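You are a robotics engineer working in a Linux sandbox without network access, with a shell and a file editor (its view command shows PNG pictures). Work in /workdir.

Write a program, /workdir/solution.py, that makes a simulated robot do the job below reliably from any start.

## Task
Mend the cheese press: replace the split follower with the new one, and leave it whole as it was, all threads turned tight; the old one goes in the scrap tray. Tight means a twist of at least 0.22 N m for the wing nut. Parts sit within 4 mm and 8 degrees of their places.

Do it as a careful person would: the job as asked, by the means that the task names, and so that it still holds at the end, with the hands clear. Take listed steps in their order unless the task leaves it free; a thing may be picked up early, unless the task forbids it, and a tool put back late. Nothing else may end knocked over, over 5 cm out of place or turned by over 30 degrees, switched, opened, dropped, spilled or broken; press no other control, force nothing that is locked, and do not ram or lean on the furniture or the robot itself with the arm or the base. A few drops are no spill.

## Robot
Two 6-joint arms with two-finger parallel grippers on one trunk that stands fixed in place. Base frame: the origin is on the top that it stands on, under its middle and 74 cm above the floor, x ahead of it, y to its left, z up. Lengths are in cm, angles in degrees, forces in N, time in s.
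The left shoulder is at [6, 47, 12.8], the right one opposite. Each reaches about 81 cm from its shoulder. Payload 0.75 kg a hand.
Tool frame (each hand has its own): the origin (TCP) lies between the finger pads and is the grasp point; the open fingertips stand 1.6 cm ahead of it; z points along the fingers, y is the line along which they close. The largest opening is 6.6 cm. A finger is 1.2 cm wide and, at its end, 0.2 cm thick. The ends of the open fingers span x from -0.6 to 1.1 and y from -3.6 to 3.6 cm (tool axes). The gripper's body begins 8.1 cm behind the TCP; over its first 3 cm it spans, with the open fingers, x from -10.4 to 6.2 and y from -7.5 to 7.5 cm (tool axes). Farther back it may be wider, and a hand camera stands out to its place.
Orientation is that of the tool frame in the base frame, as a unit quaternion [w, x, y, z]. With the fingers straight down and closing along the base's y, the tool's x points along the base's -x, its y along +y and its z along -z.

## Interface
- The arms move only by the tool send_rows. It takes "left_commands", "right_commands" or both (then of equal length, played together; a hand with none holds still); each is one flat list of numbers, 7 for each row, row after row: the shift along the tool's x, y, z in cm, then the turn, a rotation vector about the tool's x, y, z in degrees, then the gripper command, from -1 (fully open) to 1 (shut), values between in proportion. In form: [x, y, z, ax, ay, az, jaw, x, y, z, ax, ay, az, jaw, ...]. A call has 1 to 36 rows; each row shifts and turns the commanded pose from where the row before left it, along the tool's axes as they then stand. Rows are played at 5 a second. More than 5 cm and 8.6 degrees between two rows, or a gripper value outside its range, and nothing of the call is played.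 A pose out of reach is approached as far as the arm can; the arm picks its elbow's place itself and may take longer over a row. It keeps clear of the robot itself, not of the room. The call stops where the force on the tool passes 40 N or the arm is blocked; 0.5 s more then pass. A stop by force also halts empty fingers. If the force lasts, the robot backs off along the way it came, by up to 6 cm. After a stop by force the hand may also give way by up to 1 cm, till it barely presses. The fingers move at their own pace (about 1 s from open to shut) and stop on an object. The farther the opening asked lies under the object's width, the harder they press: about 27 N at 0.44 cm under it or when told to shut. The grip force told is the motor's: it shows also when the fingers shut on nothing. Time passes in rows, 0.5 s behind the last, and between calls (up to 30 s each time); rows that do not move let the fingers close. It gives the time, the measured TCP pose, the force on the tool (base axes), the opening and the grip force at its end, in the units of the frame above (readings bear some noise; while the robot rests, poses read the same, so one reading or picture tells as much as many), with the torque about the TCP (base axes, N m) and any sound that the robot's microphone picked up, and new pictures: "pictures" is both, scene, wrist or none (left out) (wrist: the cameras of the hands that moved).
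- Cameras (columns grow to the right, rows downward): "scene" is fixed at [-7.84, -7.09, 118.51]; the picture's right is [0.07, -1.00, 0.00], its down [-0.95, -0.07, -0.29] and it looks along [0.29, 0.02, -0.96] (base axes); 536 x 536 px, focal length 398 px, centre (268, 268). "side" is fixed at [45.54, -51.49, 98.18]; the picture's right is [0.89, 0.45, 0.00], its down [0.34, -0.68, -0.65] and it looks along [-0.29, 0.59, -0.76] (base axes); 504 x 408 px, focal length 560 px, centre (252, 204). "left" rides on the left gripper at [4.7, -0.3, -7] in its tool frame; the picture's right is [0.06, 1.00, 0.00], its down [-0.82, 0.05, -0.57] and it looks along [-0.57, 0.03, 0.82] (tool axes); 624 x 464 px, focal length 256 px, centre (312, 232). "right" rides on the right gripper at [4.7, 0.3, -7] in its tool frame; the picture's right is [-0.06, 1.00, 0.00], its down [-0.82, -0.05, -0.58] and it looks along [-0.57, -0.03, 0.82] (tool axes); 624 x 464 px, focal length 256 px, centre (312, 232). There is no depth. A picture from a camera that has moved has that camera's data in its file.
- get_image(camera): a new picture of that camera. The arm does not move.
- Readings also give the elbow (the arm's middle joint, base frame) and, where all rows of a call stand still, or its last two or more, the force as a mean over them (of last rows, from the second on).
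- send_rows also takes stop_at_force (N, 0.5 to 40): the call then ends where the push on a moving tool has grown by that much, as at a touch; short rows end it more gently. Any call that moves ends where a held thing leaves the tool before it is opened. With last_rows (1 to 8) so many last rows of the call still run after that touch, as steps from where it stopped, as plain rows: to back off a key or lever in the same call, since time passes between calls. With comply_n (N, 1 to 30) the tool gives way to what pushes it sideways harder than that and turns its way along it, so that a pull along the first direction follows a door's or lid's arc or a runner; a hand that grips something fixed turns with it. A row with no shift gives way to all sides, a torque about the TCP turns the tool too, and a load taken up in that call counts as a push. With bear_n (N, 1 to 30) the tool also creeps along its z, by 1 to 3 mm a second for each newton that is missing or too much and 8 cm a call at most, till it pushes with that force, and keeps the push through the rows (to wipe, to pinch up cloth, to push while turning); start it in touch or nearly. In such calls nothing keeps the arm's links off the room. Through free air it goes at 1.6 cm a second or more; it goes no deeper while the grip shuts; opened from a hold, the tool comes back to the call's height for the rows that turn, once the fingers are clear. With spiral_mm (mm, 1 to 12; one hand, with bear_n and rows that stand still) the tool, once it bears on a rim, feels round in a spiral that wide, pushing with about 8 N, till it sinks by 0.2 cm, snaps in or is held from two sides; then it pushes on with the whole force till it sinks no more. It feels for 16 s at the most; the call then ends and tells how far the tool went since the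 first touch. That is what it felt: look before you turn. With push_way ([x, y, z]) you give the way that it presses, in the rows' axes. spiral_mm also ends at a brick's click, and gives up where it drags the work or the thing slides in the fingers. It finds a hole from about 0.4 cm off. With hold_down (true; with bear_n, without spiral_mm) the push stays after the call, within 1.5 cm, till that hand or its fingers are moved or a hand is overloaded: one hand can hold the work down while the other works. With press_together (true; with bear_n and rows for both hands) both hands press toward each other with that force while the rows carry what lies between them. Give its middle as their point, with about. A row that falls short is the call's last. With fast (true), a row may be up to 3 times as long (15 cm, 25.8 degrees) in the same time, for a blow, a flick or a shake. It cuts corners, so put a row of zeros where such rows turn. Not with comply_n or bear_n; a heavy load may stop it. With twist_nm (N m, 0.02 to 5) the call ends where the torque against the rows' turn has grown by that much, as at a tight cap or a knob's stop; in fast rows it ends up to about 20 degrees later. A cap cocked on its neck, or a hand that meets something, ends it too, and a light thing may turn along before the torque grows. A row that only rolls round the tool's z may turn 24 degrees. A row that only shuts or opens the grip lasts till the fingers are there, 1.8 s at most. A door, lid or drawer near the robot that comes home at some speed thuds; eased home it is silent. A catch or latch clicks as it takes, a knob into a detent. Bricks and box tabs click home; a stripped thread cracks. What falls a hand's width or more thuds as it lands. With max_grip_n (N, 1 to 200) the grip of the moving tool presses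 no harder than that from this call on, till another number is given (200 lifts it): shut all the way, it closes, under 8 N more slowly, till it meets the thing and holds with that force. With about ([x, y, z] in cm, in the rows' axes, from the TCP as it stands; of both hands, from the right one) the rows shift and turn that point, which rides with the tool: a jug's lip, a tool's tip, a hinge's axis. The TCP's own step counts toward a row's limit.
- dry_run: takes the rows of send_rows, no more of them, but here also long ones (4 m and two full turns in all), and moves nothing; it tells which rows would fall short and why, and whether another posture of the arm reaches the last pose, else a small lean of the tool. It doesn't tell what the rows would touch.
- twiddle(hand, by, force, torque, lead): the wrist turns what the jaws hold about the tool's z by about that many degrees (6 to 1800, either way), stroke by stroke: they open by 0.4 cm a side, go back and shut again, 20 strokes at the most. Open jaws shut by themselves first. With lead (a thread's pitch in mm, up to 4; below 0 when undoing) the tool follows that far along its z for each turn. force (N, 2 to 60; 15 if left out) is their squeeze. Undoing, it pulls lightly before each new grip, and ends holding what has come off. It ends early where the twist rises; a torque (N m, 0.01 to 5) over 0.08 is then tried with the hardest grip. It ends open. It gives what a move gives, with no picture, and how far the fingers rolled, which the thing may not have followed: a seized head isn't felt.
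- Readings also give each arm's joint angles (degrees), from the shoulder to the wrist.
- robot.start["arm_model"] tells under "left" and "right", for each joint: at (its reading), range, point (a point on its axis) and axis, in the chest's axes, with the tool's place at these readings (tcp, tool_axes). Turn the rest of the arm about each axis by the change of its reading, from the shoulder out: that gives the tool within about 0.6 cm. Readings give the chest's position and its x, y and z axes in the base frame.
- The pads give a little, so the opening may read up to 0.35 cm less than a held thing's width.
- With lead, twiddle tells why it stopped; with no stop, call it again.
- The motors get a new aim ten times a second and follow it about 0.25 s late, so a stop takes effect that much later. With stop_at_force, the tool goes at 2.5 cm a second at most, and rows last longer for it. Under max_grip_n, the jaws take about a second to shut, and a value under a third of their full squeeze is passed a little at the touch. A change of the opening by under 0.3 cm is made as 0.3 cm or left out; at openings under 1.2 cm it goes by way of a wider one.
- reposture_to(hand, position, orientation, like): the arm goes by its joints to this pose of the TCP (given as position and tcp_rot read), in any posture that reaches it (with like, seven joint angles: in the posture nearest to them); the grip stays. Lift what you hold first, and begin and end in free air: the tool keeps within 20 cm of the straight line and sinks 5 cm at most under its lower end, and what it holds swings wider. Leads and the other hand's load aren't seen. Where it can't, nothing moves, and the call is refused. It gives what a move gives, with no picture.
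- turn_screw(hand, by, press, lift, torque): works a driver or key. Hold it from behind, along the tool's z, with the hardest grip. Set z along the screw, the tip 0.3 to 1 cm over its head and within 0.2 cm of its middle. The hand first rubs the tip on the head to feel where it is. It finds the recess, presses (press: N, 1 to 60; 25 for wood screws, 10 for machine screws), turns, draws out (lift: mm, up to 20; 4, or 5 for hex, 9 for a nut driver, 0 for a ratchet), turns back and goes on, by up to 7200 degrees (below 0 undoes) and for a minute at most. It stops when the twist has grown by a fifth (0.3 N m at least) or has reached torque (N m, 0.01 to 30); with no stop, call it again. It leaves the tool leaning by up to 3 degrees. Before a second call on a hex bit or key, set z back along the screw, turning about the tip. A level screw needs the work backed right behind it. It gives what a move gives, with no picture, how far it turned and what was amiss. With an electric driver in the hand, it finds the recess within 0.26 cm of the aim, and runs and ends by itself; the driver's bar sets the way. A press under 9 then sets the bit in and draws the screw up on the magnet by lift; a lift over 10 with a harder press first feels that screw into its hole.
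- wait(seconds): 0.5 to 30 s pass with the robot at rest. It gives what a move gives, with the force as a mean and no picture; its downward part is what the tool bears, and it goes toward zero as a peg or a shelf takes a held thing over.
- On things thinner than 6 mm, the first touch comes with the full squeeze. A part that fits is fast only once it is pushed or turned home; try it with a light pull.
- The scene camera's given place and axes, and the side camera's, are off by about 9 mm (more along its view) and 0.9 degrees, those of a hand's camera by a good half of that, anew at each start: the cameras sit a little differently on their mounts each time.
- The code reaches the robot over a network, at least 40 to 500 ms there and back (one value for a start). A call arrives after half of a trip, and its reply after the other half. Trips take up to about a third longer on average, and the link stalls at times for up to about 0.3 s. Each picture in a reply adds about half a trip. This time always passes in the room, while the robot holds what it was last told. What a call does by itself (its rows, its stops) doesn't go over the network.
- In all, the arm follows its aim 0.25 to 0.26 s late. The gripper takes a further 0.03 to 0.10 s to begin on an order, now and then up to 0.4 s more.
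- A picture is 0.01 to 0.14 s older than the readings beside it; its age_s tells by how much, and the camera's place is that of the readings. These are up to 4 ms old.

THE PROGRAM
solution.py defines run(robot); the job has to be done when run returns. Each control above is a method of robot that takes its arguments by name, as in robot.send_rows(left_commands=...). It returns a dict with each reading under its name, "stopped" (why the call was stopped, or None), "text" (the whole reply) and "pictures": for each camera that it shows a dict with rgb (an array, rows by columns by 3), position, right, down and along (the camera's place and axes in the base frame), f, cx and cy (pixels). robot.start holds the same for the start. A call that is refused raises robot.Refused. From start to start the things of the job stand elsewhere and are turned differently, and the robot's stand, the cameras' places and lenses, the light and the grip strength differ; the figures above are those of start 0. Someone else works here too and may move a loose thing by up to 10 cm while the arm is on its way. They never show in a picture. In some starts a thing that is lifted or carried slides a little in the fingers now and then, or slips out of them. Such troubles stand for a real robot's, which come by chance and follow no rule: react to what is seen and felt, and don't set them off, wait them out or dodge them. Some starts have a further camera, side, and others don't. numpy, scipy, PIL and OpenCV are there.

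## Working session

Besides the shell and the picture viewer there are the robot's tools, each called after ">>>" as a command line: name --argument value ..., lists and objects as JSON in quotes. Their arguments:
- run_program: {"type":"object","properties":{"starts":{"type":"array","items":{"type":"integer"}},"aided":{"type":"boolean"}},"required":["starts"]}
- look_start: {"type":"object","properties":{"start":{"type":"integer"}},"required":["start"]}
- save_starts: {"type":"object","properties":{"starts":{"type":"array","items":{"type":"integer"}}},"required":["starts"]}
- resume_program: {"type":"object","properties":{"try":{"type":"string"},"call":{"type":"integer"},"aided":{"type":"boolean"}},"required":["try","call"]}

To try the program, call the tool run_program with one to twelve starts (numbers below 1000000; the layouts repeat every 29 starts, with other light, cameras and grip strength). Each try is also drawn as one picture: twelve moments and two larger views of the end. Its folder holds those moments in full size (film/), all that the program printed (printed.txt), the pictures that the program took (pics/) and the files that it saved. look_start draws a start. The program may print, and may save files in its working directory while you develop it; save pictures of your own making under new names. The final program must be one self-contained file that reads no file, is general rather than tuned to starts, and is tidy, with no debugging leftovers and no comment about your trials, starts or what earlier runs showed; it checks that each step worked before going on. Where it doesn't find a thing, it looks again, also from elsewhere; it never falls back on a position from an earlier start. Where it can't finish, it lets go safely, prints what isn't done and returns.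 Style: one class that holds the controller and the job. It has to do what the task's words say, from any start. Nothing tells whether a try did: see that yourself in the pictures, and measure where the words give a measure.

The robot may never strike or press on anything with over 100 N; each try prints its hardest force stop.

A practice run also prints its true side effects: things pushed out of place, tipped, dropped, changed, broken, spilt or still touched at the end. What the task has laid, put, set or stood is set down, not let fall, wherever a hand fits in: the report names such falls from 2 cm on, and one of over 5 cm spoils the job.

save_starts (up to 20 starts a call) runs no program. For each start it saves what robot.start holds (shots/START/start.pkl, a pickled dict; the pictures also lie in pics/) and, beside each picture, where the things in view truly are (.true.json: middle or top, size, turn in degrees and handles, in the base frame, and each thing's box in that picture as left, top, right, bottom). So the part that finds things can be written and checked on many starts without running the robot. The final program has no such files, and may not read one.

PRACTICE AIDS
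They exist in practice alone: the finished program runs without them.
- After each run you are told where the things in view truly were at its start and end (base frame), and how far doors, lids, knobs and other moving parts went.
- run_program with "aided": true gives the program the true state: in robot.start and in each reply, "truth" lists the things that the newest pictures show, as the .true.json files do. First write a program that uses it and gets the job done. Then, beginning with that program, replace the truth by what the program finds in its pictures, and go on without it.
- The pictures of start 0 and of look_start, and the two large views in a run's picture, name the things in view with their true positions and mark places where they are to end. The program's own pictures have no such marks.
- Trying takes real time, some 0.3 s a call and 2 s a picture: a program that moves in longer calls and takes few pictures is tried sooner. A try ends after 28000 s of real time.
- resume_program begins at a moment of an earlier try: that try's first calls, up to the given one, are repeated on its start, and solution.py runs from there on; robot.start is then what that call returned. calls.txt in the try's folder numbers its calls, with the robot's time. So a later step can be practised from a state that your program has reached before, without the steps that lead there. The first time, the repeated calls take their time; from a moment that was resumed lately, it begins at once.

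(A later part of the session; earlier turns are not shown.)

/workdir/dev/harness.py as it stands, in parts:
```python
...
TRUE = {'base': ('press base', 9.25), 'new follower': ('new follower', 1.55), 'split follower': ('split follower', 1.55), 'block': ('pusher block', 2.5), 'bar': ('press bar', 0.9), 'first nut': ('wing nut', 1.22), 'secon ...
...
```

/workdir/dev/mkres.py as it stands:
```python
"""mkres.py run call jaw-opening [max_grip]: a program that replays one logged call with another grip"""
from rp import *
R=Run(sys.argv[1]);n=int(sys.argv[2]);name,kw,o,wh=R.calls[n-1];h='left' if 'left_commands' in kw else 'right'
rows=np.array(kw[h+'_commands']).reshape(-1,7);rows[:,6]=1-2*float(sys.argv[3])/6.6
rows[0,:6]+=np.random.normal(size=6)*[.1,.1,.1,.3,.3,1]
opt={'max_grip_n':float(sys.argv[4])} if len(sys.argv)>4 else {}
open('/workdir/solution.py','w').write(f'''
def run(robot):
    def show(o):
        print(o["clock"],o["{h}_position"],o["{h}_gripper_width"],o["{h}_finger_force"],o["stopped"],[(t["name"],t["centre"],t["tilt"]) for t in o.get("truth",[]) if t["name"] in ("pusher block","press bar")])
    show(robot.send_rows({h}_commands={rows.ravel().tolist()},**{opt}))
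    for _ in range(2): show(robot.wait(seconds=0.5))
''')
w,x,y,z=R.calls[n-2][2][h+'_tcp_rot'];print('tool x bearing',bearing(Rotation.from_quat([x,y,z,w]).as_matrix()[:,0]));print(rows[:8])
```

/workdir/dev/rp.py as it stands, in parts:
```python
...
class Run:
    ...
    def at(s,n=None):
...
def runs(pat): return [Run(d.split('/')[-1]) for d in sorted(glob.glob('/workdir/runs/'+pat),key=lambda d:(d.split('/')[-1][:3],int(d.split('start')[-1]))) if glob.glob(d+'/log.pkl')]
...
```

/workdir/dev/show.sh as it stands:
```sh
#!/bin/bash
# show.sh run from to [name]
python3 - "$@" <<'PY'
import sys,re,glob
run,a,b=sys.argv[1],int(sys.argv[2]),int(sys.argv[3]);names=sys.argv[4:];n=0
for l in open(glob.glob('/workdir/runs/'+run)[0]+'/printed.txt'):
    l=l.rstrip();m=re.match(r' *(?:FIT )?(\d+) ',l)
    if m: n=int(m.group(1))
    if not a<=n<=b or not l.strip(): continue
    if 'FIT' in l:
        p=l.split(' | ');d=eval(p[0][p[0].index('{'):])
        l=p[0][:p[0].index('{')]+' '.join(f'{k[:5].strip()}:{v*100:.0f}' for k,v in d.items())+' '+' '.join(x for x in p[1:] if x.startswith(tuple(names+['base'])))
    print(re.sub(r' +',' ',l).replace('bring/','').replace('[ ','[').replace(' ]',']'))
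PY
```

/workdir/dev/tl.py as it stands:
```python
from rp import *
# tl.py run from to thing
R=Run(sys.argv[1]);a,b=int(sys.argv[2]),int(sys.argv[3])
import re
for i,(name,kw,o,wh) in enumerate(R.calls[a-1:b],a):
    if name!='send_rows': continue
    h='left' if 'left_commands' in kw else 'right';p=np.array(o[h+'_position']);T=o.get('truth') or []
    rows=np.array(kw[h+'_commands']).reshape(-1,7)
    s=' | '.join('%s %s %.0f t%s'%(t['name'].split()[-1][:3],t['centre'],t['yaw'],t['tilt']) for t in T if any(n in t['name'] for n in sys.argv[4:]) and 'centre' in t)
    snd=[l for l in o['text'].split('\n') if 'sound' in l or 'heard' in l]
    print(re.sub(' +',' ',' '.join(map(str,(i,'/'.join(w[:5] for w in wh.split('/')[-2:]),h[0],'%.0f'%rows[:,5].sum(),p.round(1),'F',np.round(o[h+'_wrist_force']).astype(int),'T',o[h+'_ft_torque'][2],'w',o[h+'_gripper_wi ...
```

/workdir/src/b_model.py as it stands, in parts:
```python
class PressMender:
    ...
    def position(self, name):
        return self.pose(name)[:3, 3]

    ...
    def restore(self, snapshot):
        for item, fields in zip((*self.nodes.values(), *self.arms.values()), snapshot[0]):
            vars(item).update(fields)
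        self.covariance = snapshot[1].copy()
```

>>> resume_program --try "021_start104" --call 313 --aided true

```text
start 104: the program ran to its end; ended at 680 s after 3 calls; force stops 0; side effects: none; picture: runs/026_start104/film.png
truly, at the start (base frame, cm): press base middle [19.6, 8.3, 9.3], turned 77.0 degrees; whey pan middle [19.6, 8.3, 3.8], turned 77.0 degrees; cheese mould middle [19.6, 8.3, 7.4], turned 77.0 degrees; new follower middle [25.0, -16.5, 1.6], turned 36.0 degrees; pusher block middle [19.6, 8.3, 12.7], turned 77.0 degrees; press bar middle [19.6, 8.3, 16.1], turned 77.0 degrees; wing nut middle [17.3, -1.4, 18.2], turned 77.0 degrees; wing nut middle [21.8, 18.0, 18.2], turned 77.0 degrees; split follower middle [19.6, 8.3, 10.5], turned 77.0 degrees; scrap top [4.0, -18.0, 0.4], turned 90.0 degrees; scrap tray middle [4.0, -18.0, 1.3], turned 90.0 degrees
truly, at the end (base frame, cm): press base middle [19.6, 8.3, 9.3], turned 77.0 degrees; whey pan middle [19.6, 8.3, 3.8], turned 77.0 degrees; cheese mould middle [19.6, 8.3, 7.4], turned 77.0 degrees; new follower middle [19.6, 8.5, 10.5], turned 22.0 degrees; pusher block middle [28.5, 44.8, 2.4], turned 147.0 degrees; press bar middle [3.6, 22.2, 0.9], turned 46.0 degrees; wing nut middle [19.7, -28.1, 1.2], turned -120.0 degrees; wing nut middle [21.6, 32.3, 1.2], turned 136.0 degrees; split follower middle [3.9, -18.4, 2.0], turned 135.0 degrees; scrap top [4.0, -18.0, 0.4], turned 90.0 degrees
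677.6 [25.97, 40.29, 14.94] 0.0 24.6 stopped in row 4 (left hand): the held thing left the tool; the commanded pose is now the measured one [('pusher block', [28.5, 44.8, 2.4], 90), ('press bar', [3.6, 22.2, 0.9], 0)]
679.0 [25.97, 40.29, 14.94] 0.0 25.6 None [('pusher block', [28.5, 44.8, 2.4], 90), ('press bar', [3.6, 22.2, 0.9], 0)]
680.3 [25.97, 40.29, 14.94] 0.0 25.0 None [('pusher block', [28.5, 44.8, 2.4], 90), ('press bar', [3.6, 22.2, 0.9], 0)]
```

```bash
cd /workdir/dev; export OMP_NUM_THREADS=1; python3 mkres.py '021*104' 314 4.15 >/dev/null
```

```text
(no output)
```

>>> resume_program --try "021_start104" --call 313 --aided true

```text
start 104: the program ran to its end; ended at 680 s after 3 calls; force stops 0; side effects: none; picture: runs/027_start104/film.png
truly, at the start (base frame, cm): press base middle [19.6, 8.3, 9.3], turned 77.0 degrees; whey pan middle [19.6, 8.3, 3.8], turned 77.0 degrees; cheese mould middle [19.6, 8.3, 7.4], turned 77.0 degrees; new follower middle [25.0, -16.5, 1.6], turned 36.0 degrees; pusher block middle [19.6, 8.3, 12.7], turned 77.0 degrees; press bar middle [19.6, 8.3, 16.1], turned 77.0 degrees; wing nut middle [17.3, -1.4, 18.2], turned 77.0 degrees; wing nut middle [21.8, 18.0, 18.2], turned 77.0 degrees; split follower middle [19.6, 8.3, 10.5], turned 77.0 degrees; scrap top [4.0, -18.0, 0.4], turned 90.0 degrees; scrap tray middle [4.0, -18.0, 1.3], turned 90.0 degrees
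truly, at the end (base frame, cm): press base middle [19.6, 8.3, 9.3], turned 77.0 degrees; whey pan middle [19.6, 8.3, 3.8], turned 77.0 degrees; cheese mould middle [19.6, 8.3, 7.4], turned 77.0 degrees; new follower middle [19.6, 8.5, 10.5], turned 22.0 degrees; pusher block middle [28.3, 33.9, 2.4], turned -19.0 degrees; press bar middle [3.6, 22.2, 0.9], turned 46.0 degrees; wing nut middle [19.7, -28.1, 1.2], turned -120.0 degrees; wing nut middle [20.6, 31.7, 1.2], turned 151.0 degrees; split follower middle [3.9, -18.4, 2.0], turned 135.0 degrees; scrap top [4.0, -18.0, 0.4], turned 90.0 degrees
677.5 [25.94, 40.3, 14.83] 4.19 0.1 stopped in row 4 (left hand): the held thing left the tool; the commanded pose is now the measured one [('pusher block', [27.6, 34.1, 2.4], 90), ('press bar', [3.6, 22.2, 0.9], 0)]
678.8 [25.94, 40.3, 14.83] 4.19 0.2 None [('pusher block', [28.3, 33.9, 2.4], 90), ('press bar', [3.6, 22.2, 0.9], 0)]
680.1 [25.94, 40.3, 14.83] 4.19 0.0 None [('pusher block', [28.3, 33.9, 2.4], 90), ('press bar', [3.6, 22.2, 0.9], 0)]
```

```bash
cd /workdir/dev; export OMP_NUM_THREADS=1; python3 mkres.py '021*104' 314 4.15 >/dev/null
```

```text
(no output)
```

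>>> resume_program --try "021_start104" --call 313 --aided true

```text
start 104: the program ran to its end; ended at 680 s after 3 calls; force stops 0; side effects: none; picture: runs/028_start104/film.png
truly, at the start (base frame, cm): press base middle [19.6, 8.3, 9.3], turned 77.0 degrees; whey pan middle [19.6, 8.3, 3.8], turned 77.0 degrees; cheese mould middle [19.6, 8.3, 7.4], turned 77.0 degrees; new follower middle [25.0, -16.5, 1.6], turned 36.0 degrees; pusher block middle [19.6, 8.3, 12.7], turned 77.0 degrees; press bar middle [19.6, 8.3, 16.1], turned 77.0 degrees; wing nut middle [17.3, -1.4, 18.2], turned 77.0 degrees; wing nut middle [21.8, 18.0, 18.2], turned 77.0 degrees; split follower middle [19.6, 8.3, 10.5], turned 77.0 degrees; scrap top [4.0, -18.0, 0.4], turned 90.0 degrees; scrap tray middle [4.0, -18.0, 1.3], turned 90.0 degrees
truly, at the end (base frame, cm): press base middle [19.6, 8.3, 9.3], turned 77.0 degrees; whey pan middle [19.6, 8.3, 3.8], turned 77.0 degrees; cheese mould middle [19.6, 8.3, 7.4], turned 77.0 degrees; new follower middle [19.6, 8.5, 10.5], turned 22.0 degrees; pusher block middle [26.6, 44.6, 2.4], turned 164.0 degrees; press bar middle [3.6, 22.2, 0.9], turned 46.0 degrees; wing nut middle [19.7, -28.1, 1.2], turned -120.0 degrees; wing nut middle [21.6, 32.3, 1.2], turned 136.0 degrees; split follower middle [3.9, -18.4, 2.0], turned 135.0 degrees; scrap top [4.0, -18.0, 0.4], turned 90.0 degrees
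677.5 [25.75, 40.28, 14.76] 4.19 0.1 stopped in row 4 (left hand): the held thing left the tool; the commanded pose is now the measured one [('pusher block', [26.6, 44.6, 2.4], 90), ('press bar', [3.6, 22.2, 0.9], 0)]
678.8 [25.75, 40.28, 14.76] 4.19 0.2 None [('pusher block', [26.6, 44.6, 2.4], 90), ('press bar', [3.6, 22.2, 0.9], 0)]
680.1 [25.75, 40.28, 14.76] 4.19 0.0 None [('pusher block', [26.6, 44.6, 2.4], 90), ('press bar', [3.6, 22.2, 0.9], 0)]
```

```bash
cd /workdir/dev; export OMP_NUM_THREADS=1; rm -rf ../runs/02[2-8]_*; cat > off.py <<'E'
"""final offsets of block and follower: truth against the model, after release and at the end"""
from rp import *
for R in runs(sys.argv[1]):
    out='';big=0
    for name in ('new follower','block'):
        ns=[s[0] for s in R.snaps if s[2].endswith('put') and s[0] in R.after and s[0]>255]
        for n in ns:
            J=R.at()[0];J.restore(R.after[n])
            if J.nodes[name].parent=='base': break
        else: continue
        def tr(n):
            T=[c[2]['truth'] for c in R.calls[:n] if c[0]=='send_rows' and c[2].get('truth')][-1];B=[t for t in T if t['name']=='press base'][0]
            return (np.array([t for t in T if t['name']==TRUE[name][0]][0]['centre'])-B['centre'])[:2]
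        e=(J.position(name)-J.position('base'))[:2];big=max(big,norm(tr(n)),norm(tr(len(R.calls))),norm(e))
        out+=' | %s %d est %s true %s end %s'%(name[:3],n,e,tr(n).round(1),tr(len(R.calls)).round(1))
    if big>float(sys.argv[2]): print(R.name,out)
E
python3 off.py '0[12][01456]*' 0.19; python3 tl.py '021*89' 312 329 'block' 'base' | cut -c1-170; ./show.sh '021*89' 312 329 block | grep -E "FIT|SEARCH" | cut -c1-230
```

```text
015_start32  | new 324 est [-0.09 -0.09] true [ 0.  -0.2] end [ 0.  -0.3] | blo 354 est [-0.01 -0.1 ] true [ 0.  -0.1] end [ 0.1 -0.2]
015_start34  | new 316 est [-0.01 -0.02] true [0. 0.] end [0.1 0.1] | blo 340 est [0.04 0.11] true [0.1 0.1] end [0.1 0.2]
015_start35  | new 335 est [0.07 0.04] true [0.  0.1] end [-0.1  0.2] | blo 358 est [-0.    0.03] true [-0.1  0. ] end [-0.1  0.1]
015_start37  | new 298 est [-0.01 -0.15] true [ 0.  -0.1] end [ 0.  -0.2] | blo 322 est [0.01 0.01] true [0. 0.] end [ 0.  -0.1]
015_start38  | new 295 est [-0.01 -0.05] true [ 0.  -0.2] end [ 0.1 -0.3] | blo 321 est [ 0.02 -0.09] true [ 0.  -0.2] end [ 0.1 -0.4]
015_start43  | new 310 est [-0.01  0.02] true [0. 0.] end [0.  0.1] | blo 339 est [0.07 0.22] true [0.  0.3] end [0.  0.2]
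016_start45  | new 316 est [ 0.02 -0.01] true [0. 0.] end [ 0.  -0.1] | blo 338 est [0.03 0.08] true [0.  0.2] end [0. 0.]
016_start56  | new 310 est [-0.05  0.11] true [-0.1  0. ] end [ 0.  -0.2] | blo 341 est [ 0.05 -0.04] true [ 0.1 -0.3] end [ 0.1 -0.4]
016_start59  | new 292 est [ 0.04 -0.09] true [ 0.1 -0.1] end [ 0.2 -0.1] | blo 320 est [ 0.03 -0.08] true [ 0.1 -0.2] end [ 0.1 -0.1]
020_start33  | new 293 est [-0.   -0.06] true [-0.1  0. ] end [0. 0.] | blo 317 est [0.01 0.11] true [0.1 0.2] end [0.1 0.1]
020_start34  | new 322 est [ 0.09 -0.07] true [ 0.1 -0.2] end [ 0.1 -0.1] | blo 345 est [0.01 0.09] true [0. 0.] end [0.1 0.1]
020_start38  | new 294 est [0.08 0.01] true [ 0.1 -0.1] end [ 0.1 -0.1] | blo 322 est [ 0.01 -0.04] true [ 0.  -0.1] end [ 0.  -0.2]
020_start39  | new 328 est [0.06 0.11] true [-0.1  0. ] end [ 0.  -0.1] | blo 352 est [-0.03 -0.05] true [ 0.  -0.1] end [ 0.  -0.2]
020_start59  | new 361 est [ 0.13 -0.09] true [0.1 0.1] end [-0.2 -0.1] | blo 390 est [-0.06 -0.02] true [-0.3  0. ] end [-0.2  0. ]
021_start87  | new 305 est [-0.01  0.04] true [0.1 0.2] end [0.1 0.1] | blo 331 est [ 0.04 -0.04] true [0. 0.] end [ 0.  -0.1]
021_start89  | new 301 est [ 0.03 -0.09] true [ 0.  -0.2] end [-0.1  0.1] | blo 326 est [-0.01 -0.01] true [-0.1  0. ] end [-0.1  0.3]
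021_start98  | new 307 est [ 0.01 -0.02] true [-0.1  0.1] end [-0.2  0. ] | blo 330 est [-0.    0.01] true [0. 0.] end [-0.1  0. ]
021_start104  | new 301 est [0.   0.12] true [0.  0.2] end [0.  0.2]
021_start106  | new 312 est [0.03 0.01] true [0.  0.1] end [ 0.1 -0.1] | blo 336 est [ 0.01 -0.06] true [-0.1  0.1] end [ 0.  -0.2]
021_start107  | new 339 est [-0.03 -0.05] true [0. 0.] end [0. 0.] | blo 365 est [-0.05 -0.07] true [-0.2  0. ] end [-0.1  0. ]
312 take/grip l 0 [10.9 24.2 4.4] F [-1 2 0] T 0.03 w 4.66 | bas [19.0 5.5 9.3] 103 t0 | blo [11.3 25.2 2.5] 45 t0 
314 rise/move l 0 [11. 24.1 6.3] F [0 1 -3] T 0.04 w 4.66 | bas [19.0 5.5 9.3] 103 t0 | blo [11.3 25.2 4.4] 45 t0 
315 reach/trave l -45 [21.8 5.8 17.8] F [0 -2 -1] T -0.01 w 4.66 | bas [19.0 5.5 9.3] 103 t0 | blo [21.7 6.7 15.9] 90 t1 
317 settl/move l -0 [18.8 4.6 17.2] F [0 -4 -1] T -0.01 w 4.66 | bas [19.0 5.5 9.3] 103 t0 | blo [18.9 5.5 15.2] 90 t2 
319 settl/move l -0 [18.8 4.7 16.8] F [3 -8 3] T -0.03 w 4.66 | bas [19.0 5.5 9.3] 103 t0 | blo [18.8 5.6 14.8] 90 t2 
320 settl/move l 0 [18.8 4.7 16.8] F [0 0 -2] T 0.0 w 4.66 | bas [19.0 5.5 9.3] 103 t0 | blo [18.8 5.6 14.8] 90 t2 
321 settl/move l 0 [18.9 4.7 16.9] F [-1 3 -2] T -0.02 w 4.66 | bas [19.0 5.5 9.3] 103 t0 | blo [18.9 5.6 14.9] 90 t2 
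322 lower/move l -0 [18.9 4.6 16.1] F [1 -1 -1] T -0.01 w 4.66 | bas [19.0 5.5 9.3] 103 t0 | blo [18.9 5.5 14.1] 90 t2 
324 lower/move l 0 [18.8 4.7 15.1] F [2 -6 1] T -0.02 w 4.66 | bas [19.0 5.5 9.3] 103 t0 | blo [18.8 5.6 13.1] 90 t2 
325 lower/move l -0 [18.8 4.6 14.8] F [1 -2 1] T -0.01 w 4.66 | bas [19.0 5.5 9.3] 103 t0 | blo [18.9 5.5 12.8] 90 t2 
327 put/grip l 0 [18.8 4.6 14.8] F [1 -2 2] T -0.01 w 6.6 | bas [19.0 5.5 9.3] 103 t0 | blo [18.9 5.5 12.7] 91 t0 
328 rise/move l -0 [18.8 4.5 18.4] F [4 -16 4] T -0.02 w 6.6 | bas [19.0 5.5 9.3] 103 t0 | blo [18.9 5.5 12.7] 91 t0 
 FIT 313 take base:61 block:67 first:0 left:88 mould:0 pan:65 secon:36 tray:80 base [-0.12 0.02 -0.05] y0.1 block [-0.33 -0.03 -0.04]
 FIT 316 put/insert bar:55 base:81 block:55 first:77 left:63 mould:59 new f:79 pan:93 tray:75 base [-0.17 0.07 -0.05] y0.4 block [-0.07 0.07 -0.05] tilt 2.4/1
 FIT 316 put/insert/refit bar:55 base:81 block:60 first:75 left:66 mould:59 new f:79 pan:93 tray:75 base [-0.17 0.07 -0.05] y0.4 block [-0.08 0.07 -0.05] tilt 2.5/1
 SEARCH 316 put/insert/search_nearby block 0.54 | block [-0.08 0.07 -0.05] tilt 2.2/1 | base [-0.17 0.07 -0.05] y0.3
 FIT 318 put/insert bar:62 base:91 block:73 first:61 left:77 mould:85 new f:89 pan:87 tray:88 base [-0.19 0.07 -0.05] y0.3 block [-0.11 0.04 0.05] tilt 0.4/2
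 FIT 323 put/insert bar:48 base:86 block:56 first:80 left:66 mould:71 new f:94 pan:95 tray:73 base [-0.19 0.08 -0.05] y0.3 block [-0.05 0.03 0.04] tilt 0.4/2
 FIT 323 put/insert/refit bar:48 base:87 block:52 first:82 left:65 mould:71 new f:95 pan:95 tray:73 base [-0.19 0.08 -0.05] y0.3 block [-0.04 0.02 0.03] tilt 0.3/2
 SEARCH 323 put/insert/search_nearby block 0.54 | block [-0.05 0.03 0.04] tilt 0.4/2 | base [-0.19 0.08 -0.05] y0.3
 FIT 326 put bar:67 base:84 block:66 first:87 left:68 mould:63 new f:97 pan:95 tray:66 base [-0.2 0.08 -0.05] y0.3 block [-0.12 0.07 0.] tilt 0.2/2
 FIT 329 put bar:68 base:84 block:75 first:87 left:97 mould:76 new f:84 pan:78 tray:85 base [-0.19 0.07 -0.05] y0.3 block [-0.09 0.05 0.03]
```

```bash
cd /workdir; ls; cat dev/build.sh; wc -l src/*; cat src/a_head.py src/b_model.py
```

```text
dev
pics
runs
shots
solution.py
src
src_bak_012
src_bak_013
src_bak_016
src_bak_019
src_bak_020
start0
#!/bin/bash
cd /workdir
cat src/[a-z]_*.py > solution.py
[ "$1" = final ] || cat dev/harness.py >> solution.py
python3 -c "import solution" && rm -rf __pycache__
  385 src/a_head.py
  167 src/b_model.py
  226 src/c_see.py
  199 src/d_map.py
  144 src/e_move.py
  356 src/f_job.py
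 1477 total
"""Mend the cheese press: swap its split follower for the new one.

The wing nuts, the bar and the pusher block are set down on the table, the
split follower goes into the scrap tray, and the press is built up again round
the new one.

Arms, cameras and parts form one model with a common Kalman filter. Each picture
corrects it: the model's outlines are fitted to the edges seen. That yields the
parts' places, how they sit in the fingers, and the errors of the arms' joints
and the cameras' mounts. Lengths are in cm; poses are 4 x 4 matrices.
"""
import itertools
import operator
from collections import defaultdict, namedtuple
from contextlib import suppress
from functools import lru_cache, partial
from types import SimpleNamespace

import cv2
import numpy as np
from scipy import ndimage
from scipy.spatial import ConvexHull
from scipy.spatial.transform import Rotation

DEG = np.pi / 180
inv = np.linalg.inv
norm = np.linalg.norm
first = operator.itemgetter(0)

# The robot.
HANDS = ("left", "right")
JOINTS = [0, 1, 3, 4, 5, 6]  # which of the seven readings are real joints
STICTION = np.array([0.15, 0.6, 0.36, 0.14, 0.16, 0.17]) * DEG  # how far each joint trails its aim
JOINT_ERROR = np.array([0.8, 0.6, 0.8, 2.5, 2.5, 2.5]) * DEG
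ROLL_LIMIT = 172.0
FULL_OPENING = 6.6
FINGERTIP = np.array([0.42, 0.0, 1.62])  # middle of the fingertips in the tool frame
LINK_LENGTH, LINK_RADIUS = 30.3, 3.0  # upper arm and forearm
HAND_LENGTH = 20.0  # wrist to TCP
WRIST_REACH = 58.6  # shoulder to wrist with the elbow still bent
HAND_OUTLINE = np.array([(x, side * y, z) for side in (1, -1) for x, y, z in (
    (6.2, 1, -7), (3, 4, -6), (3, 7.5, -6), (-3, 7.5, -6), (-3, 4, -6), (-7, 2.2, -8), (-10.6, 2.2, -8))])
FINGER_OUTLINE = np.array([(0.4, side * y, z) for side in (1, -1) for y, z in ((4, 0.4), (6, -3))])
FINGERS_DOWN = np.diag([-1.0, 1.0, -1.0, 1.0])
REST = np.array([24.0, 0.0, 19.0])  # an idle hand's place, from its shoulder
MAST_FOOT, MAST_LEAN, MAST_RADIUS = (0, 0, 8.3), (0, -20 * DEG, 0), 2.2  # the trunk's camera mast
SHOULDER_RADIUS = 10.7  # a hand can't come nearer to the column under a shoulder
CONTACT_FORCE = 14.0  # N; more than the joints' friction feigns

# The way of working.
ATTEMPTS = 6  # at each step of the job
UNKNOWN_HEIGHT = 27.0  # allowed for whatever else stands on the table
CIRCLE = range(0, 360, 15)  # the headings considered
LEANS = (0, 7, 14, 21, 31, -14, -31)  # of the hand, to reach farther or to keep off something
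SWING, BANK = 31, 38  # how far the hand leans to right a toppled block, and the bar
OVERVIEW, CLOSE_UP = 28, 13  # the fingertips' height when looking over the table, and at a part
QUARTERS = [(22, 22), (22, -22), (-12, 22), (-12, -22)]  # of the table, searched one by one

# The press. Its x runs along the bar; a part's origin is the middle of its foot.
NUTS = ("first nut", "second nut")
FOLLOWERS = ("split follower", "new follower")
SEATS = {
    "pan": (0, 0, 3.0), "mould": (0, 0, 3.4), "split follower": (0, 0, 9.0),
    "new follower": (0, 0, 9.0), "block": (0, 0, 10.2), "bar": (0, 0, 15.2),
    "first nut": (10, 0, 17.0), "second nut": (-10, 0, 17.0),
}
TOLERANCE = 0.4  # how far a part may sit from its place
STUD_TOP = 18.5
TRAY_FLOOR = 0.4
THREAD_PITCH, THREAD_TURNS = 0.125, 6.0
TIGHT_TORQUE, JAM_TORQUE = 0.36, 0.9  # N m

# Colours (RGB) in a picture exposed for the table top.
COLOURS = {
    "table": (200, 140, 85), "pale": (285, 240, 170), "wood": (232, 162, 92),
    "white": (280, 258, 228), "steel": (215, 198, 170), "dark": (100, 80, 60),
    "hole": (95, 62, 38), "brass": (160, 112, 40), "red": (205, 62, 52),
    "black": (38, 34, 30), "grey": (172, 133, 96), "beech": (265, 190, 112),
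}
SHADES = np.array([0.0, -0.24, -0.75])  # log brightness of a top, a flank and a bore
CHANNELS = np.array([[0.4, 0.4, 0.4], [4, -4, 0], [0, 3, -3]], np.float32).T  # brightness and two hues
SEEN, FOUND, SURE = 0.3, 0.42, 0.6  # shares of an outline that a picture has to show

# A thing in a picture: the share of its outline that was found, its place, and the whole model for that.
Match = namedtuple("Match", "share point model")
Hold = namedtuple("Hold", "hand heading lean tilts cost")


class Setback(Exception):
    """A step went wrong in a way that another go may put right."""


class Unfinished(Exception):
    """The job can't be completed."""


# --------------------------------------------------------------------- poses

def rigid(shift=(0, 0, 0), turn=(0, 0, 0)):
    pose = np.eye(4)
    pose[:3, :3] = cv2.Rodrigues(np.array(turn, float))[0]
    pose[:3, 3] = shift
    return pose


def upright(point, yaw=0.0):
    return rigid(point, (0, 0, yaw * DEG))


def tipped(angle, height):
    return rigid((0, 0, height), (angle * DEG, 0, 0))


def carry(pose, points):
    return np.asarray(points, float) @ pose[:3, :3].T + pose[:3, 3]


def unit(vectors):
    return vectors / (norm(vectors, axis=-1, keepdims=True) + 1e-12)


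def wrap(angle, period=360.0):
    return (angle + period / 2) % period - period / 2


def bearing(vector):
    return np.arctan2(vector[1], vector[0]) / DEG


def yaw_of(pose):
    return bearing(pose[:2, 0])


def tilt_of(pose):
    return np.arccos(np.clip(pose[2, 2], -1, 1)) / DEG


def turn_of(pose):
    return Rotation.from_matrix(pose[:3, :3]).as_rotvec()


def adjoint(pose):
    """Maps a small shift and turn in the pose's own axes to a twist in the base frame."""
    axes = pose[:3, :3]
    return np.block([[axes, np.cross(pose[:3, 3], axes.T).T], [np.zeros((3, 3)), axes]])


def spread(shift, turn):
    """Standard deviations of a pose, from cm and degrees (one number or three each)."""
    return np.r_[np.broadcast_to(shift, 3), np.broadcast_to(turn, 3) * DEG]


def lattice(*axes):
    return np.stack(np.meshgrid(*axes, indexing="ij"), -1).reshape(-1, len(axes)).astype(float)


def steps(extent, step):
    """Evenly spaced values from -extent to extent."""
    return np.arange(-int(extent / step), int(extent / step) + 1) * step


def shortfall(value, wanted):
    return np.maximum(wanted - value, 0)


def raised(pose, height):
    return rigid((0, 0, height)) @ pose


def stance(point, heading, lean=0.0, bank=0.0):
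    """The tool's pose with the fingertips at a point, its camera looking along `heading`."""
    return upright(point, heading) @ rigid(turn=(bank * DEG, -lean * DEG, 0)) @ FINGERS_DOWN @ rigid(-FINGERTIP)


def to_polar(shoulder, pose):
    """A tool's pose as radius, azimuth, height, roll and two angles of tilt."""
    offset = pose[:2, 3] - shoulder[:2]
    local = inv(upright(pose[:3, 3], bearing(offset))) @ pose @ FINGERS_DOWN
    tilt = unit(np.cross((0, 0, 1), local[:3, 2])) * tilt_of(local)
    return np.r_[norm(offset), bearing(offset), pose[2, 3], yaw_of(rigid(turn=-tilt * DEG) @ local), tilt[:2]]


def from_polar(shoulder, polar):
    radius, azimuth, height, roll, *tilt = polar
    return (upright((*shoulder[:2], 0), azimuth) @ rigid((radius, 0, height), np.r_[tilt, 0] * DEG)
            @ upright((0, 0, 0), roll) @ FINGERS_DOWN)


MAP_CORNER, MAP_SHAPE = np.array([-40, -67, 0]), (105, 135, 50)  # the workspace, in cells of 1 cm
MAP_POINTS = MAP_CORNER + lattice(range(MAP_SHAPE[0]), range(MAP_SHAPE[1]), [0])


def look_up(chart, points):
    """A flat or solid map's values at these points."""
    cells = np.moveaxis(points - MAP_CORNER, -1, 0)[:chart.ndim]
    return ndimage.map_coordinates(chart, cells, order=1, mode="nearest")


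# -------------------------------------------------------------------- solids

def prism(colour, corners, traced=True):
    """A convex solid. Only the outlines of traced solids are sought in pictures."""
    corners = np.array(corners, float)
    planes = np.unique(ConvexHull(corners).equations.round(6), axis=0)
    on = abs(corners @ planes[:, :3].T + planes[:, 3]) < 1e-4
    lines = [(corners[i], corners[j]) for i, j in itertools.combinations(range(len(corners)), 2)
             if (on[i] & on[j]).sum() > 1]
    return SimpleNamespace(colour=colour, traced=traced, planes=planes, lines=lines)


def box(colour, x, y, z, traced=True):
    return prism(colour, lattice(x, y, z), traced)


def drum(colour, radius, z, bore=0.0, at=(0, 0), traced=True):
    """An upright cylinder or tube."""
    return SimpleNamespace(colour=colour, traced=traced, planes=None, radius=radius, bore=bore,
                           z=np.array(z, float), at=np.array(at, float))


def finger_solids(opening):
    end = [(0.94, 0, 1.62), (-0.1, 0, 1.62), (0.94, 0.05, 1.62), (-0.1, 0.05, 1.62)]
    waist = [(1.48, 0.18, -1), (-0.9, 0.18, -1), (1.48, 1.1, -1), (-0.9, 1.1, -1)]
    root = [(2.6, 0.3, -5), (-2.3, 0.3, -5), (3.1, 4.5, -5), (-2.3, 4.5, -5)]
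    return [prism("black", [(x, side * (opening / 2 + y), z) for x, y, z in corners], traced)
            for side in (1, -1) for corners, traced in ((end + waist, True), (waist + root, False))]


WING = [(0.62, 0.5), (0.62, 1.25), (1.5, 2.35), (1.85, 2.5), (2.2, 2.15), (2.1, 1.5), (1.3, 0.65)]
NUT = [drum("brass", 0.9, (0, 1.2), 0.43)] + [
    prism("brass", [(side * x, y, z) for x, z in WING for y in (-0.2, 0.2)]) for side in (1, -1)]
SOLIDS = {
    "mast": [drum("black", MAST_RADIUS, (0, 60), traced=False)],
    "stand": [drum("black", 4.8, (0, 8), traced=False)]
    + [drum("black", radius, (0, height), at=(6, y), traced=False)
       for radius, height in ((10.5, 1), (7.5, 8), (5, 17)) for y in (47, -47)]
    + [box("black", (-14.5, 6), (y - 5.5, y + 5.5), (0, 7), traced=False) for y in (47, -47)],
    "tray": [box("red", (-7.7, 7.7), (-7.7, 7.7), (0, TRAY_FLOOR), traced=False)]
    + [box("red", *sides, (0, 2.5)) for wall in ((-7.95, -7.7), (7.7, 7.95))
       for sides in itertools.permutations((wall, (-7.4, 7.4)))],
    "base": [box("pale", (-12.5, 12.5), (-8, 8), (0, 2.9))]
    + [drum("hole", 0.35, (3, 3.9), at=at) for at in lattice((-5.07, 5.07), (-5.07, 5.07))]
    + [drum("steel", 0.4, (3, STUD_TOP - 0.08), at=(x, 0)) for x in (-10, 10)],
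    "pan": [drum("steel", 6.6, (0, 1.6), 6.2), drum("dark", 6.2, (0, 0.4), traced=False)],
    "mould": [drum("white", 5.6, (0, 8), 5.2), drum("dark", 5.2, (0, 5.5), traced=False),
              drum("pale", 4.9, (0, 5.6), traced=False)],
    "split follower": [drum("grey", 5, (0, 1.2)), drum("grey", 1, (1.2, 3.1), traced=False)],
    "new follower": [drum("pale", 5, (0, 1.2)), drum("pale", 1, (1.2, 3.1), traced=False)],
    "block": [drum("wood", 2.42, (0.15, 4.97)), drum("hole", 1.2, (0.13, 0.16))],
    "bar": [box("beech", (-12.2, 12.2), (-1.59, 1.59), (0, 1.8))]
    + [drum("hole", 0.6, (1.79, 1.81), at=(x, 0)) for x in (-10, 10)],
    "first nut": NUT,
    "second nut": NUT,
}

# How the parts are handled. tips: the fingertips' height over the foot; width: what they grip;
# opening: how wide they come; entry: the height at which the foot enters the press.
# After a fall, a part may lean across and along its length by its tilts, or lie in a toppled pose.
PARTS = {
    **dict.fromkeys(NUTS, SimpleNamespace(
        length=4.4, breadth=1.8, height=2.5, round=False, tips=0.3, width=1.8, opening=4.4,
        entry=STUD_TOP, tilts=None, toppled=[])),
    **dict.fromkeys(FOLLOWERS, SimpleNamespace(
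        length=10, breadth=10, height=3.1, round=True, tips=1.6, width=2.0, opening=5.0,
        entry=11.4, tilts=(10, 10), toppled=[])),
    "bar": SimpleNamespace(
        length=24.4, breadth=3.2, height=1.8, round=False, tips=0.35, width=3.2, opening=5.6,
        entry=STUD_TOP, tilts=(0.02, 6), toppled=[tipped(90, 1.6)]),
    "block": SimpleNamespace(
        length=4.8, breadth=4.8, height=5.0, round=True, tips=3.0, width=4.8, opening=FULL_OPENING,
        entry=12.1, tilts=None, toppled=[tipped(90, 2.42), tipped(179.5, 5)]),
}
LENGTHS = {"base": 25, "tray": 16, **{name: part.length for name, part in PARTS.items()}}
SYMMETRIES = {"tray": 90, **dict.fromkeys(("base", "bar", *NUTS), 180)}  # the rest are round
TONES = np.log(np.array(list(COLOURS.values())) + 15.0)


def strike(solid, origin, ways, up):
    """Where rays first meet a solid: the distance, and the face as an index into SHADES."""
    if solid.planes is not None:
        facing = ways @ solid.planes[:, :3].T + 1e-12
        cuts = -(solid.planes[:, :3] @ origin + solid.planes[:, 3]) / facing
        entries = np.where(facing < 0, cuts, -np.inf)
        near, far = entries.max(1), np.where(facing > 0, cuts, np.inf).min(1)
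        face = (solid.planes[entries.argmax(1), :3] @ up < 0.6).astype(int)
    else:
        offset = origin[:2] - solid.at
        flat = (ways[:, :2] ** 2).sum(1) + 1e-12
        middle = -ways[:, :2] @ offset / flat
        outer, inner = (np.sqrt(np.maximum(middle ** 2 - (offset @ offset - r * r) / flat, 0))
                        for r in (solid.radius, solid.bore))
        ends = (solid.z[:, None] - origin[2]) / (ways[:, 2] + 1e-12)
        near, far = np.maximum(ends.min(0), middle - outer), np.minimum(ends.max(0), middle + outer)
        in_bore = abs(near - middle) < inner
        face = np.where(in_bore, 2, (near == ends.min(0)) == (abs(up[2]) < 0.6))
        near = np.where(in_bore, middle + inner, near)
    return np.where((near < far) & (near > 0), near, np.inf), face


def outline(solid, eye, spacing):
    """Points and tangents on a solid's edges and flanks, `spacing` radians apart as seen from `eye`."""
    points, tangents = [], []
    if solid.planes is not None:
        lines = solid.lines
    else:
        lines = []
        offset = eye[:2] - solid.at
        if norm(offset) > solid.radius:
            for side in (1, -1):
                angle = bearing(offset) * DEG + side * np.arccos(solid.radius / norm(offset))
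                foot = solid.at + solid.radius * np.array([np.cos(angle), np.sin(angle)])
                lines.append([np.r_[foot, z] for z in solid.z])
        for radius, z in zip((solid.radius, solid.radius, solid.bore), solid.z[[0, 1, 1]]):
            if radius:
                count = np.clip(2 * np.pi * radius / spacing / norm(np.r_[offset, eye[2] - z]), 8, 90)
                angle = np.linspace(0, 2 * np.pi, int(count), endpoint=False)
                cos, sin = np.cos(angle), np.sin(angle)
                points.append(np.c_[solid.at + radius * np.c_[cos, sin], np.full_like(cos, z)])
                tangents.append(np.c_[-sin, cos, np.zeros_like(cos)])
    for a, b in lines:
        count = int(np.clip(norm(unit(b - eye) - unit(a - eye)) / spacing, 1, 40))
        points.append(a + (np.arange(count)[:, None] + 0.5) / count * (b - a))
        tangents.append(np.tile(unit(b - a), (count, 1)))
    return np.vstack(points), np.vstack(tangents)


# ------------------------------------------------------------------ pictures

def camera_pose(picture):
    axes = np.array([picture["right"], picture["down"], picture["along"]]).T
    return rigid(picture["position"], Rotation.from_matrix(axes).as_rotvec())


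def make_view(camera, picture):
    image = cv2.GaussianBlur(np.asarray(picture["rgb"], np.float32), (0, 0), 0.8) + 15
    return SimpleNamespace(eye=camera + " eye", image=image, tones=np.log(image), focal=picture["f"],
                           centre=np.array([picture["cx"], picture["cy"]]) - 0.5,
                           size=np.array(image.shape[1::-1]))


def sample(image, pixels):
    """The image's colours at an (n, m, 2) array of pixels."""
    return cv2.remap(image, pixels.astype(np.float32), None, cv2.INTER_LINEAR,
                     borderMode=cv2.BORDER_REPLICATE)


def morph(mask, change, size):
    return cv2.morphologyEx(mask, change, np.ones((size, size), np.uint8))


def inside(view, pixels, margin=4):
    return ((pixels > margin) & (pixels < view.size - 1 - margin)).all(-1)


def subset(edges, keep):
    return SimpleNamespace(**{key: value[keep] for key, value in vars(edges).items()})


def nearest_edges(view, edges, reach):
    """Seeks across each outline point, within its `reach` in pixels, the step in colour that
    the model expects. Returns the distances in pixels and weights, 0 where there is none."""
    along = steps(reach.max() + 2.5, 0.5)
    line = np.sqrt(sample(view.image, edges.pixel[:, None] + along[:, None] * edges.normal[:, None]))
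    change = 2 * (line[:, 4:] - line[:, :-4]) / line.mean(1, keepdims=True)
    rise = np.maximum(*((change * unit(edges.step + side * edges.light)[:, None]).sum(2) for side in (1, -1)))
    along, before, peak, after = along[3:-3], rise[:, :-2], rise[:, 1:-1], rise[:, 2:]
    expected, hue = 0.5 * norm(edges.step, axis=1)[:, None], 0.6 * (edges.step @ CHANNELS[:, 1:])[:, None]
    misfit = norm(2 * np.log(line[:, 6:] / line[:, :-6]) @ CHANNELS[:, 1:] - hue, axis=2)
    found = (peak >= before) & (peak >= after) & (peak > 0.03 + 0.12 * expected) & (abs(along) < reach[:, None])
    doubt = (along / reach[:, None]) ** 2 + (misfit / (0.1 + 0.6 * norm(hue, axis=2))) ** 2
    best = np.arange(len(reach)), (found * np.minimum(peak, 1.5 * expected) * np.exp(-doubt)).argmax(1)
    curve = np.maximum(2 * peak[best] - before[best] - after[best], 1e-6)
    distance = along[best[1]] + 0.25 * (after[best] - before[best]) / curve
    return np.where(found[best], distance, 0), found[best] * np.minimum(peak[best] / 0.3, 1)


def likeness(view, edges, pixels, gap):
    """How well the picture shows the outline at each of many places (n, points, 2), up to 1."""
    ahead = sample(view.tones, pixels + gap * edges.normal)
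    behind = sample(view.tones, pixels - gap * edges.normal)
    seen, expected = (ahead - behind) @ CHANNELS, edges.step @ CHANNELS
    agreement = 2 * (seen * expected).sum(2) / ((seen ** 2).sum(2) + (expected ** 2).sum(1))
    return (np.maximum(agreement, 0) ** 2 * inside(view, pixels)).mean(1)


class PressMender:
    """The controller and the job."""

    def __init__(self, robot):
        self.robot = robot
        start = robot.start
        chest = np.eye(4)
        chest[:3, :3], chest[:3, 3] = np.array(start["chest axes"]).T, start["chest position"]
        self.arms = {hand: self.describe_arm(start["arm_model"][hand], chest) for hand in HANDS}
        names = [hand + tail for hand in HANDS for tail in (" arm", "", " eye")] + ["scene eye", *SOLIDS]
        self.nodes = {name: SimpleNamespace(parent=None, local=np.eye(4), solids=[],
                                            slot=slice(6 * i, 6 * i + 6))
                      for i, name in enumerate(names)}
        self.covariance = 1e-10 * np.eye(6 * len(names))
        self.table = np.zeros(MAP_SHAPE[:2], bool)
        self.clutter = np.zeros(MAP_SHAPE[:2])  # how high unknown things may stand
        self.spots = {}  # places on the table kept free for parts
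        self.lost = set()  # things that have to be found again
        self.fallen = set()  # parts that fell and haven't been picked up since
        self.hand = HANDS[0]  # the one that moved last
        self.targets = []  # where to put the held part, in the order to be tried
        self.misses = []  # grasps that have failed on the part to be taken
        self.turns = dict.fromkeys(NUTS, 0.0)  # how far each nut is backed off
        self.read(start)
        self.place("stand", None, np.eye(4), spread(0.01, 0.01))
        self.place("mast", "stand", rigid(MAST_FOOT, MAST_LEAN), spread(0.01, 0.01))
        self.place("scene eye", None, camera_pose(start["pictures"]["scene"]), spread((1, 1, 2), 0.8))
        for hand in HANDS:
            mount = inv(self.pose(hand + " arm")) @ camera_pose(start["pictures"][hand])
            self.loosen(hand + " arm", JOINT_ERROR)
            self.place(hand, hand + " arm", np.eye(4), spread(0.08, 0.2))
            self.place(hand + " eye", hand, mount, spread(0.6, 0.35))

    # ------------------------------------------------------------ kinematics

    @staticmethod
    def describe_arm(model, chest):
        tool = rigid(model["tcp"], Rotation.from_matrix(np.array(model["tool_axes"]).T).as_rotvec())
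        points = carry(chest, np.array(model["point"])[JOINTS])
        rest = np.array(model["at"])[JOINTS] * DEG
        return SimpleNamespace(
            points=points, axes=unit(np.array(model["axis"])[JOINTS] @ chest[:3, :3].T), rest=rest,
            tool=chest @ tool, shoulder=points[1], angles=rest, errors=np.zeros(6), lag=np.zeros(6),
            jaw=-1.0, opening=FULL_OPENING, force=np.zeros(3), twist=0.0)

    def forward(self, hand, angles):
        """The tool's pose at these joint angles, and each joint's twist in the base frame."""
        arm = self.arms[hand]
        pose, axes, points = np.eye(4), [], []
        for axis, point, angle in zip(arm.axes, arm.points, angles - arm.rest):
            axes.append(pose[:3, :3] @ axis)
            points.append(carry(pose, point))
            joint = rigid(turn=axis * angle)
            joint[:3, 3] = point - joint[:3, :3] @ point
            pose = pose @ joint
        return pose @ arm.tool, np.c_[np.cross(points, axes), axes].T

    def inverse(self, hand, goal, angles):
        """The joint angles near `angles` that give the tool this pose."""
        for _ in range(12):
            pose, twists = self.forward(hand, angles)
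            gap = inv(pose) @ goal
            change = np.linalg.lstsq(twists, adjoint(pose) @ np.r_[gap[:3, 3], turn_of(gap)], rcond=1e-5)[0]
            angles = angles + np.clip(change, -0.2, 0.2)
            if abs(change).max() < 1e-4:
                break
        return angles

    def read(self, reply):
        for hand, arm in self.arms.items():
            w, x, y, z = reply[hand + "_tcp_rot"]
            pose = rigid(reply[hand + "_position"], Rotation.from_quat([x, y, z, w]).as_rotvec())
            angles = np.array(reply[hand + "_joint angles"])[JOINTS] * DEG
            angles = (angles + self.inverse(hand, pose, angles)) / 2
            # What the joint errors don't explain holds only near the posture where it was seen.
            kept = np.exp(-norm((angles - arm.angles) / np.array([25, 25, 25, 25, 25, 90]) / DEG))
            tool = self.nodes[hand]
            tool.local = rigid(kept * tool.local[:3, 3], kept * turn_of(tool.local))
            self.covariance[tool.slot] *= kept
            self.covariance[:, tool.slot] *= kept
            self.loosen(hand, np.sqrt(1 - kept ** 2) * spread(0.08, 0.2))
            self.loosen(hand + " arm", np.sqrt(1 - kept ** 2) * JOINT_ERROR / 25)
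            arm.lag = arm.lag + arm.angles - angles
            arm.angles, arm.opening = angles, reply[hand + "_gripper_width"]
            arm.force, arm.twist = np.array(reply[hand + "_wrist_force"]), reply[hand + "_ft_torque"][2]
        return reply

    # ------------------------------------------------------------- the model

    def pose(self, name):
        """Where a hand, camera or part truly is, as far as known."""
        if name is None:
            return np.eye(4)
        if name.endswith(" arm"):
            arm = self.arms[name.split()[0]]
            return self.forward(name.split()[0], arm.angles + arm.errors)[0]
        return self.pose(self.nodes[name].parent) @ self.nodes[name].local

    def position(self, name):
        return self.pose(name)[:3, 3]

    def sensitivity(self, name):
        """A node's twist in the base frame for a change in each of the filter's states."""
        if name is None:
            return np.zeros((6, len(self.covariance)))
        node = self.nodes[name]
        twists = self.sensitivity(node.parent)
        if name.endswith(" arm"):
            arm = self.arms[name.split()[0]]
            twists[:, node.slot] = self.forward(name.split()[0], arm.angles + arm.errors)[1]
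        else:
            twists[:, node.slot] = adjoint(self.pose(name))
        return twists

    def family(self, name):
        """A node and all that rides on it."""
        return [name] + [member for child, node in self.nodes.items() if node.parent == name
                         for member in self.family(child)]

    def loosen(self, name, deviations):
        """Adds to a node's uncertainty; for things, along their length, across it and upward."""
        slot, pose = self.nodes[name].slot, self.pose(name) if name in SOLIDS else np.eye(4)
        axes = np.kron(np.eye(2), (upright((0, 0, 0), -yaw_of(pose)) @ pose)[:3, :3])
        self.covariance[slot, slot] += axes.T @ np.diag(deviations ** 2) @ axes

    def place(self, name, parent, local, deviations):
        """Sets a node anew, forgetting what was known of it."""
        node = self.nodes[name]
        node.parent, node.local, node.solids = parent, local, SOLIDS.get(name, [])
        self.covariance[node.slot] = self.covariance[:, node.slot] = 0
        self.loosen(name, deviations)

    def hand_on(self, name, parent, deviations):
        """Lets a part ride on another parent from where it now is."""
        node, pose = self.nodes[name], self.pose(name)
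        change = np.eye(len(self.covariance))
        change[node.slot] = inv(adjoint(pose)) @ (self.sensitivity(name) - self.sensitivity(parent))
        self.covariance = change @ self.covariance @ change.T
        node.parent, node.local = parent, inv(self.pose(parent)) @ pose
        self.loosen(name, deviations)

    def correct(self, change):
        for name, node in self.nodes.items():
            if name.endswith(" arm"):
                arm = self.arms[name.split()[0]]
                arm.errors = arm.errors + change[node.slot]
            else:
                node.local = node.local @ rigid(change[node.slot][:3], change[node.slot][3:])

    def assume(self, name, local, deviations):
        """Tells the filter how a part must sit on its parent, and how strictly in each direction."""
        node = self.nodes[name]
        gap = inv(node.local) @ local
        gain = self.covariance[:, node.slot] @ inv(self.covariance[node.slot, node.slot] + np.diag(deviations ** 2))
        self.correct(gain @ np.r_[gap[:3, 3], turn_of(gap)])
        self.covariance = self.covariance - gain @ self.covariance[node.slot]

    def snapshot(self):
        return ([vars(item).copy() for item in (*self.nodes.values(), *self.arms.values())],
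                self.covariance.copy())

    def restore(self, snapshot):
        for item, fields in zip((*self.nodes.values(), *self.arms.values()), snapshot[0]):
            vars(item).update(fields)
        self.covariance = snapshot[1].copy()
```

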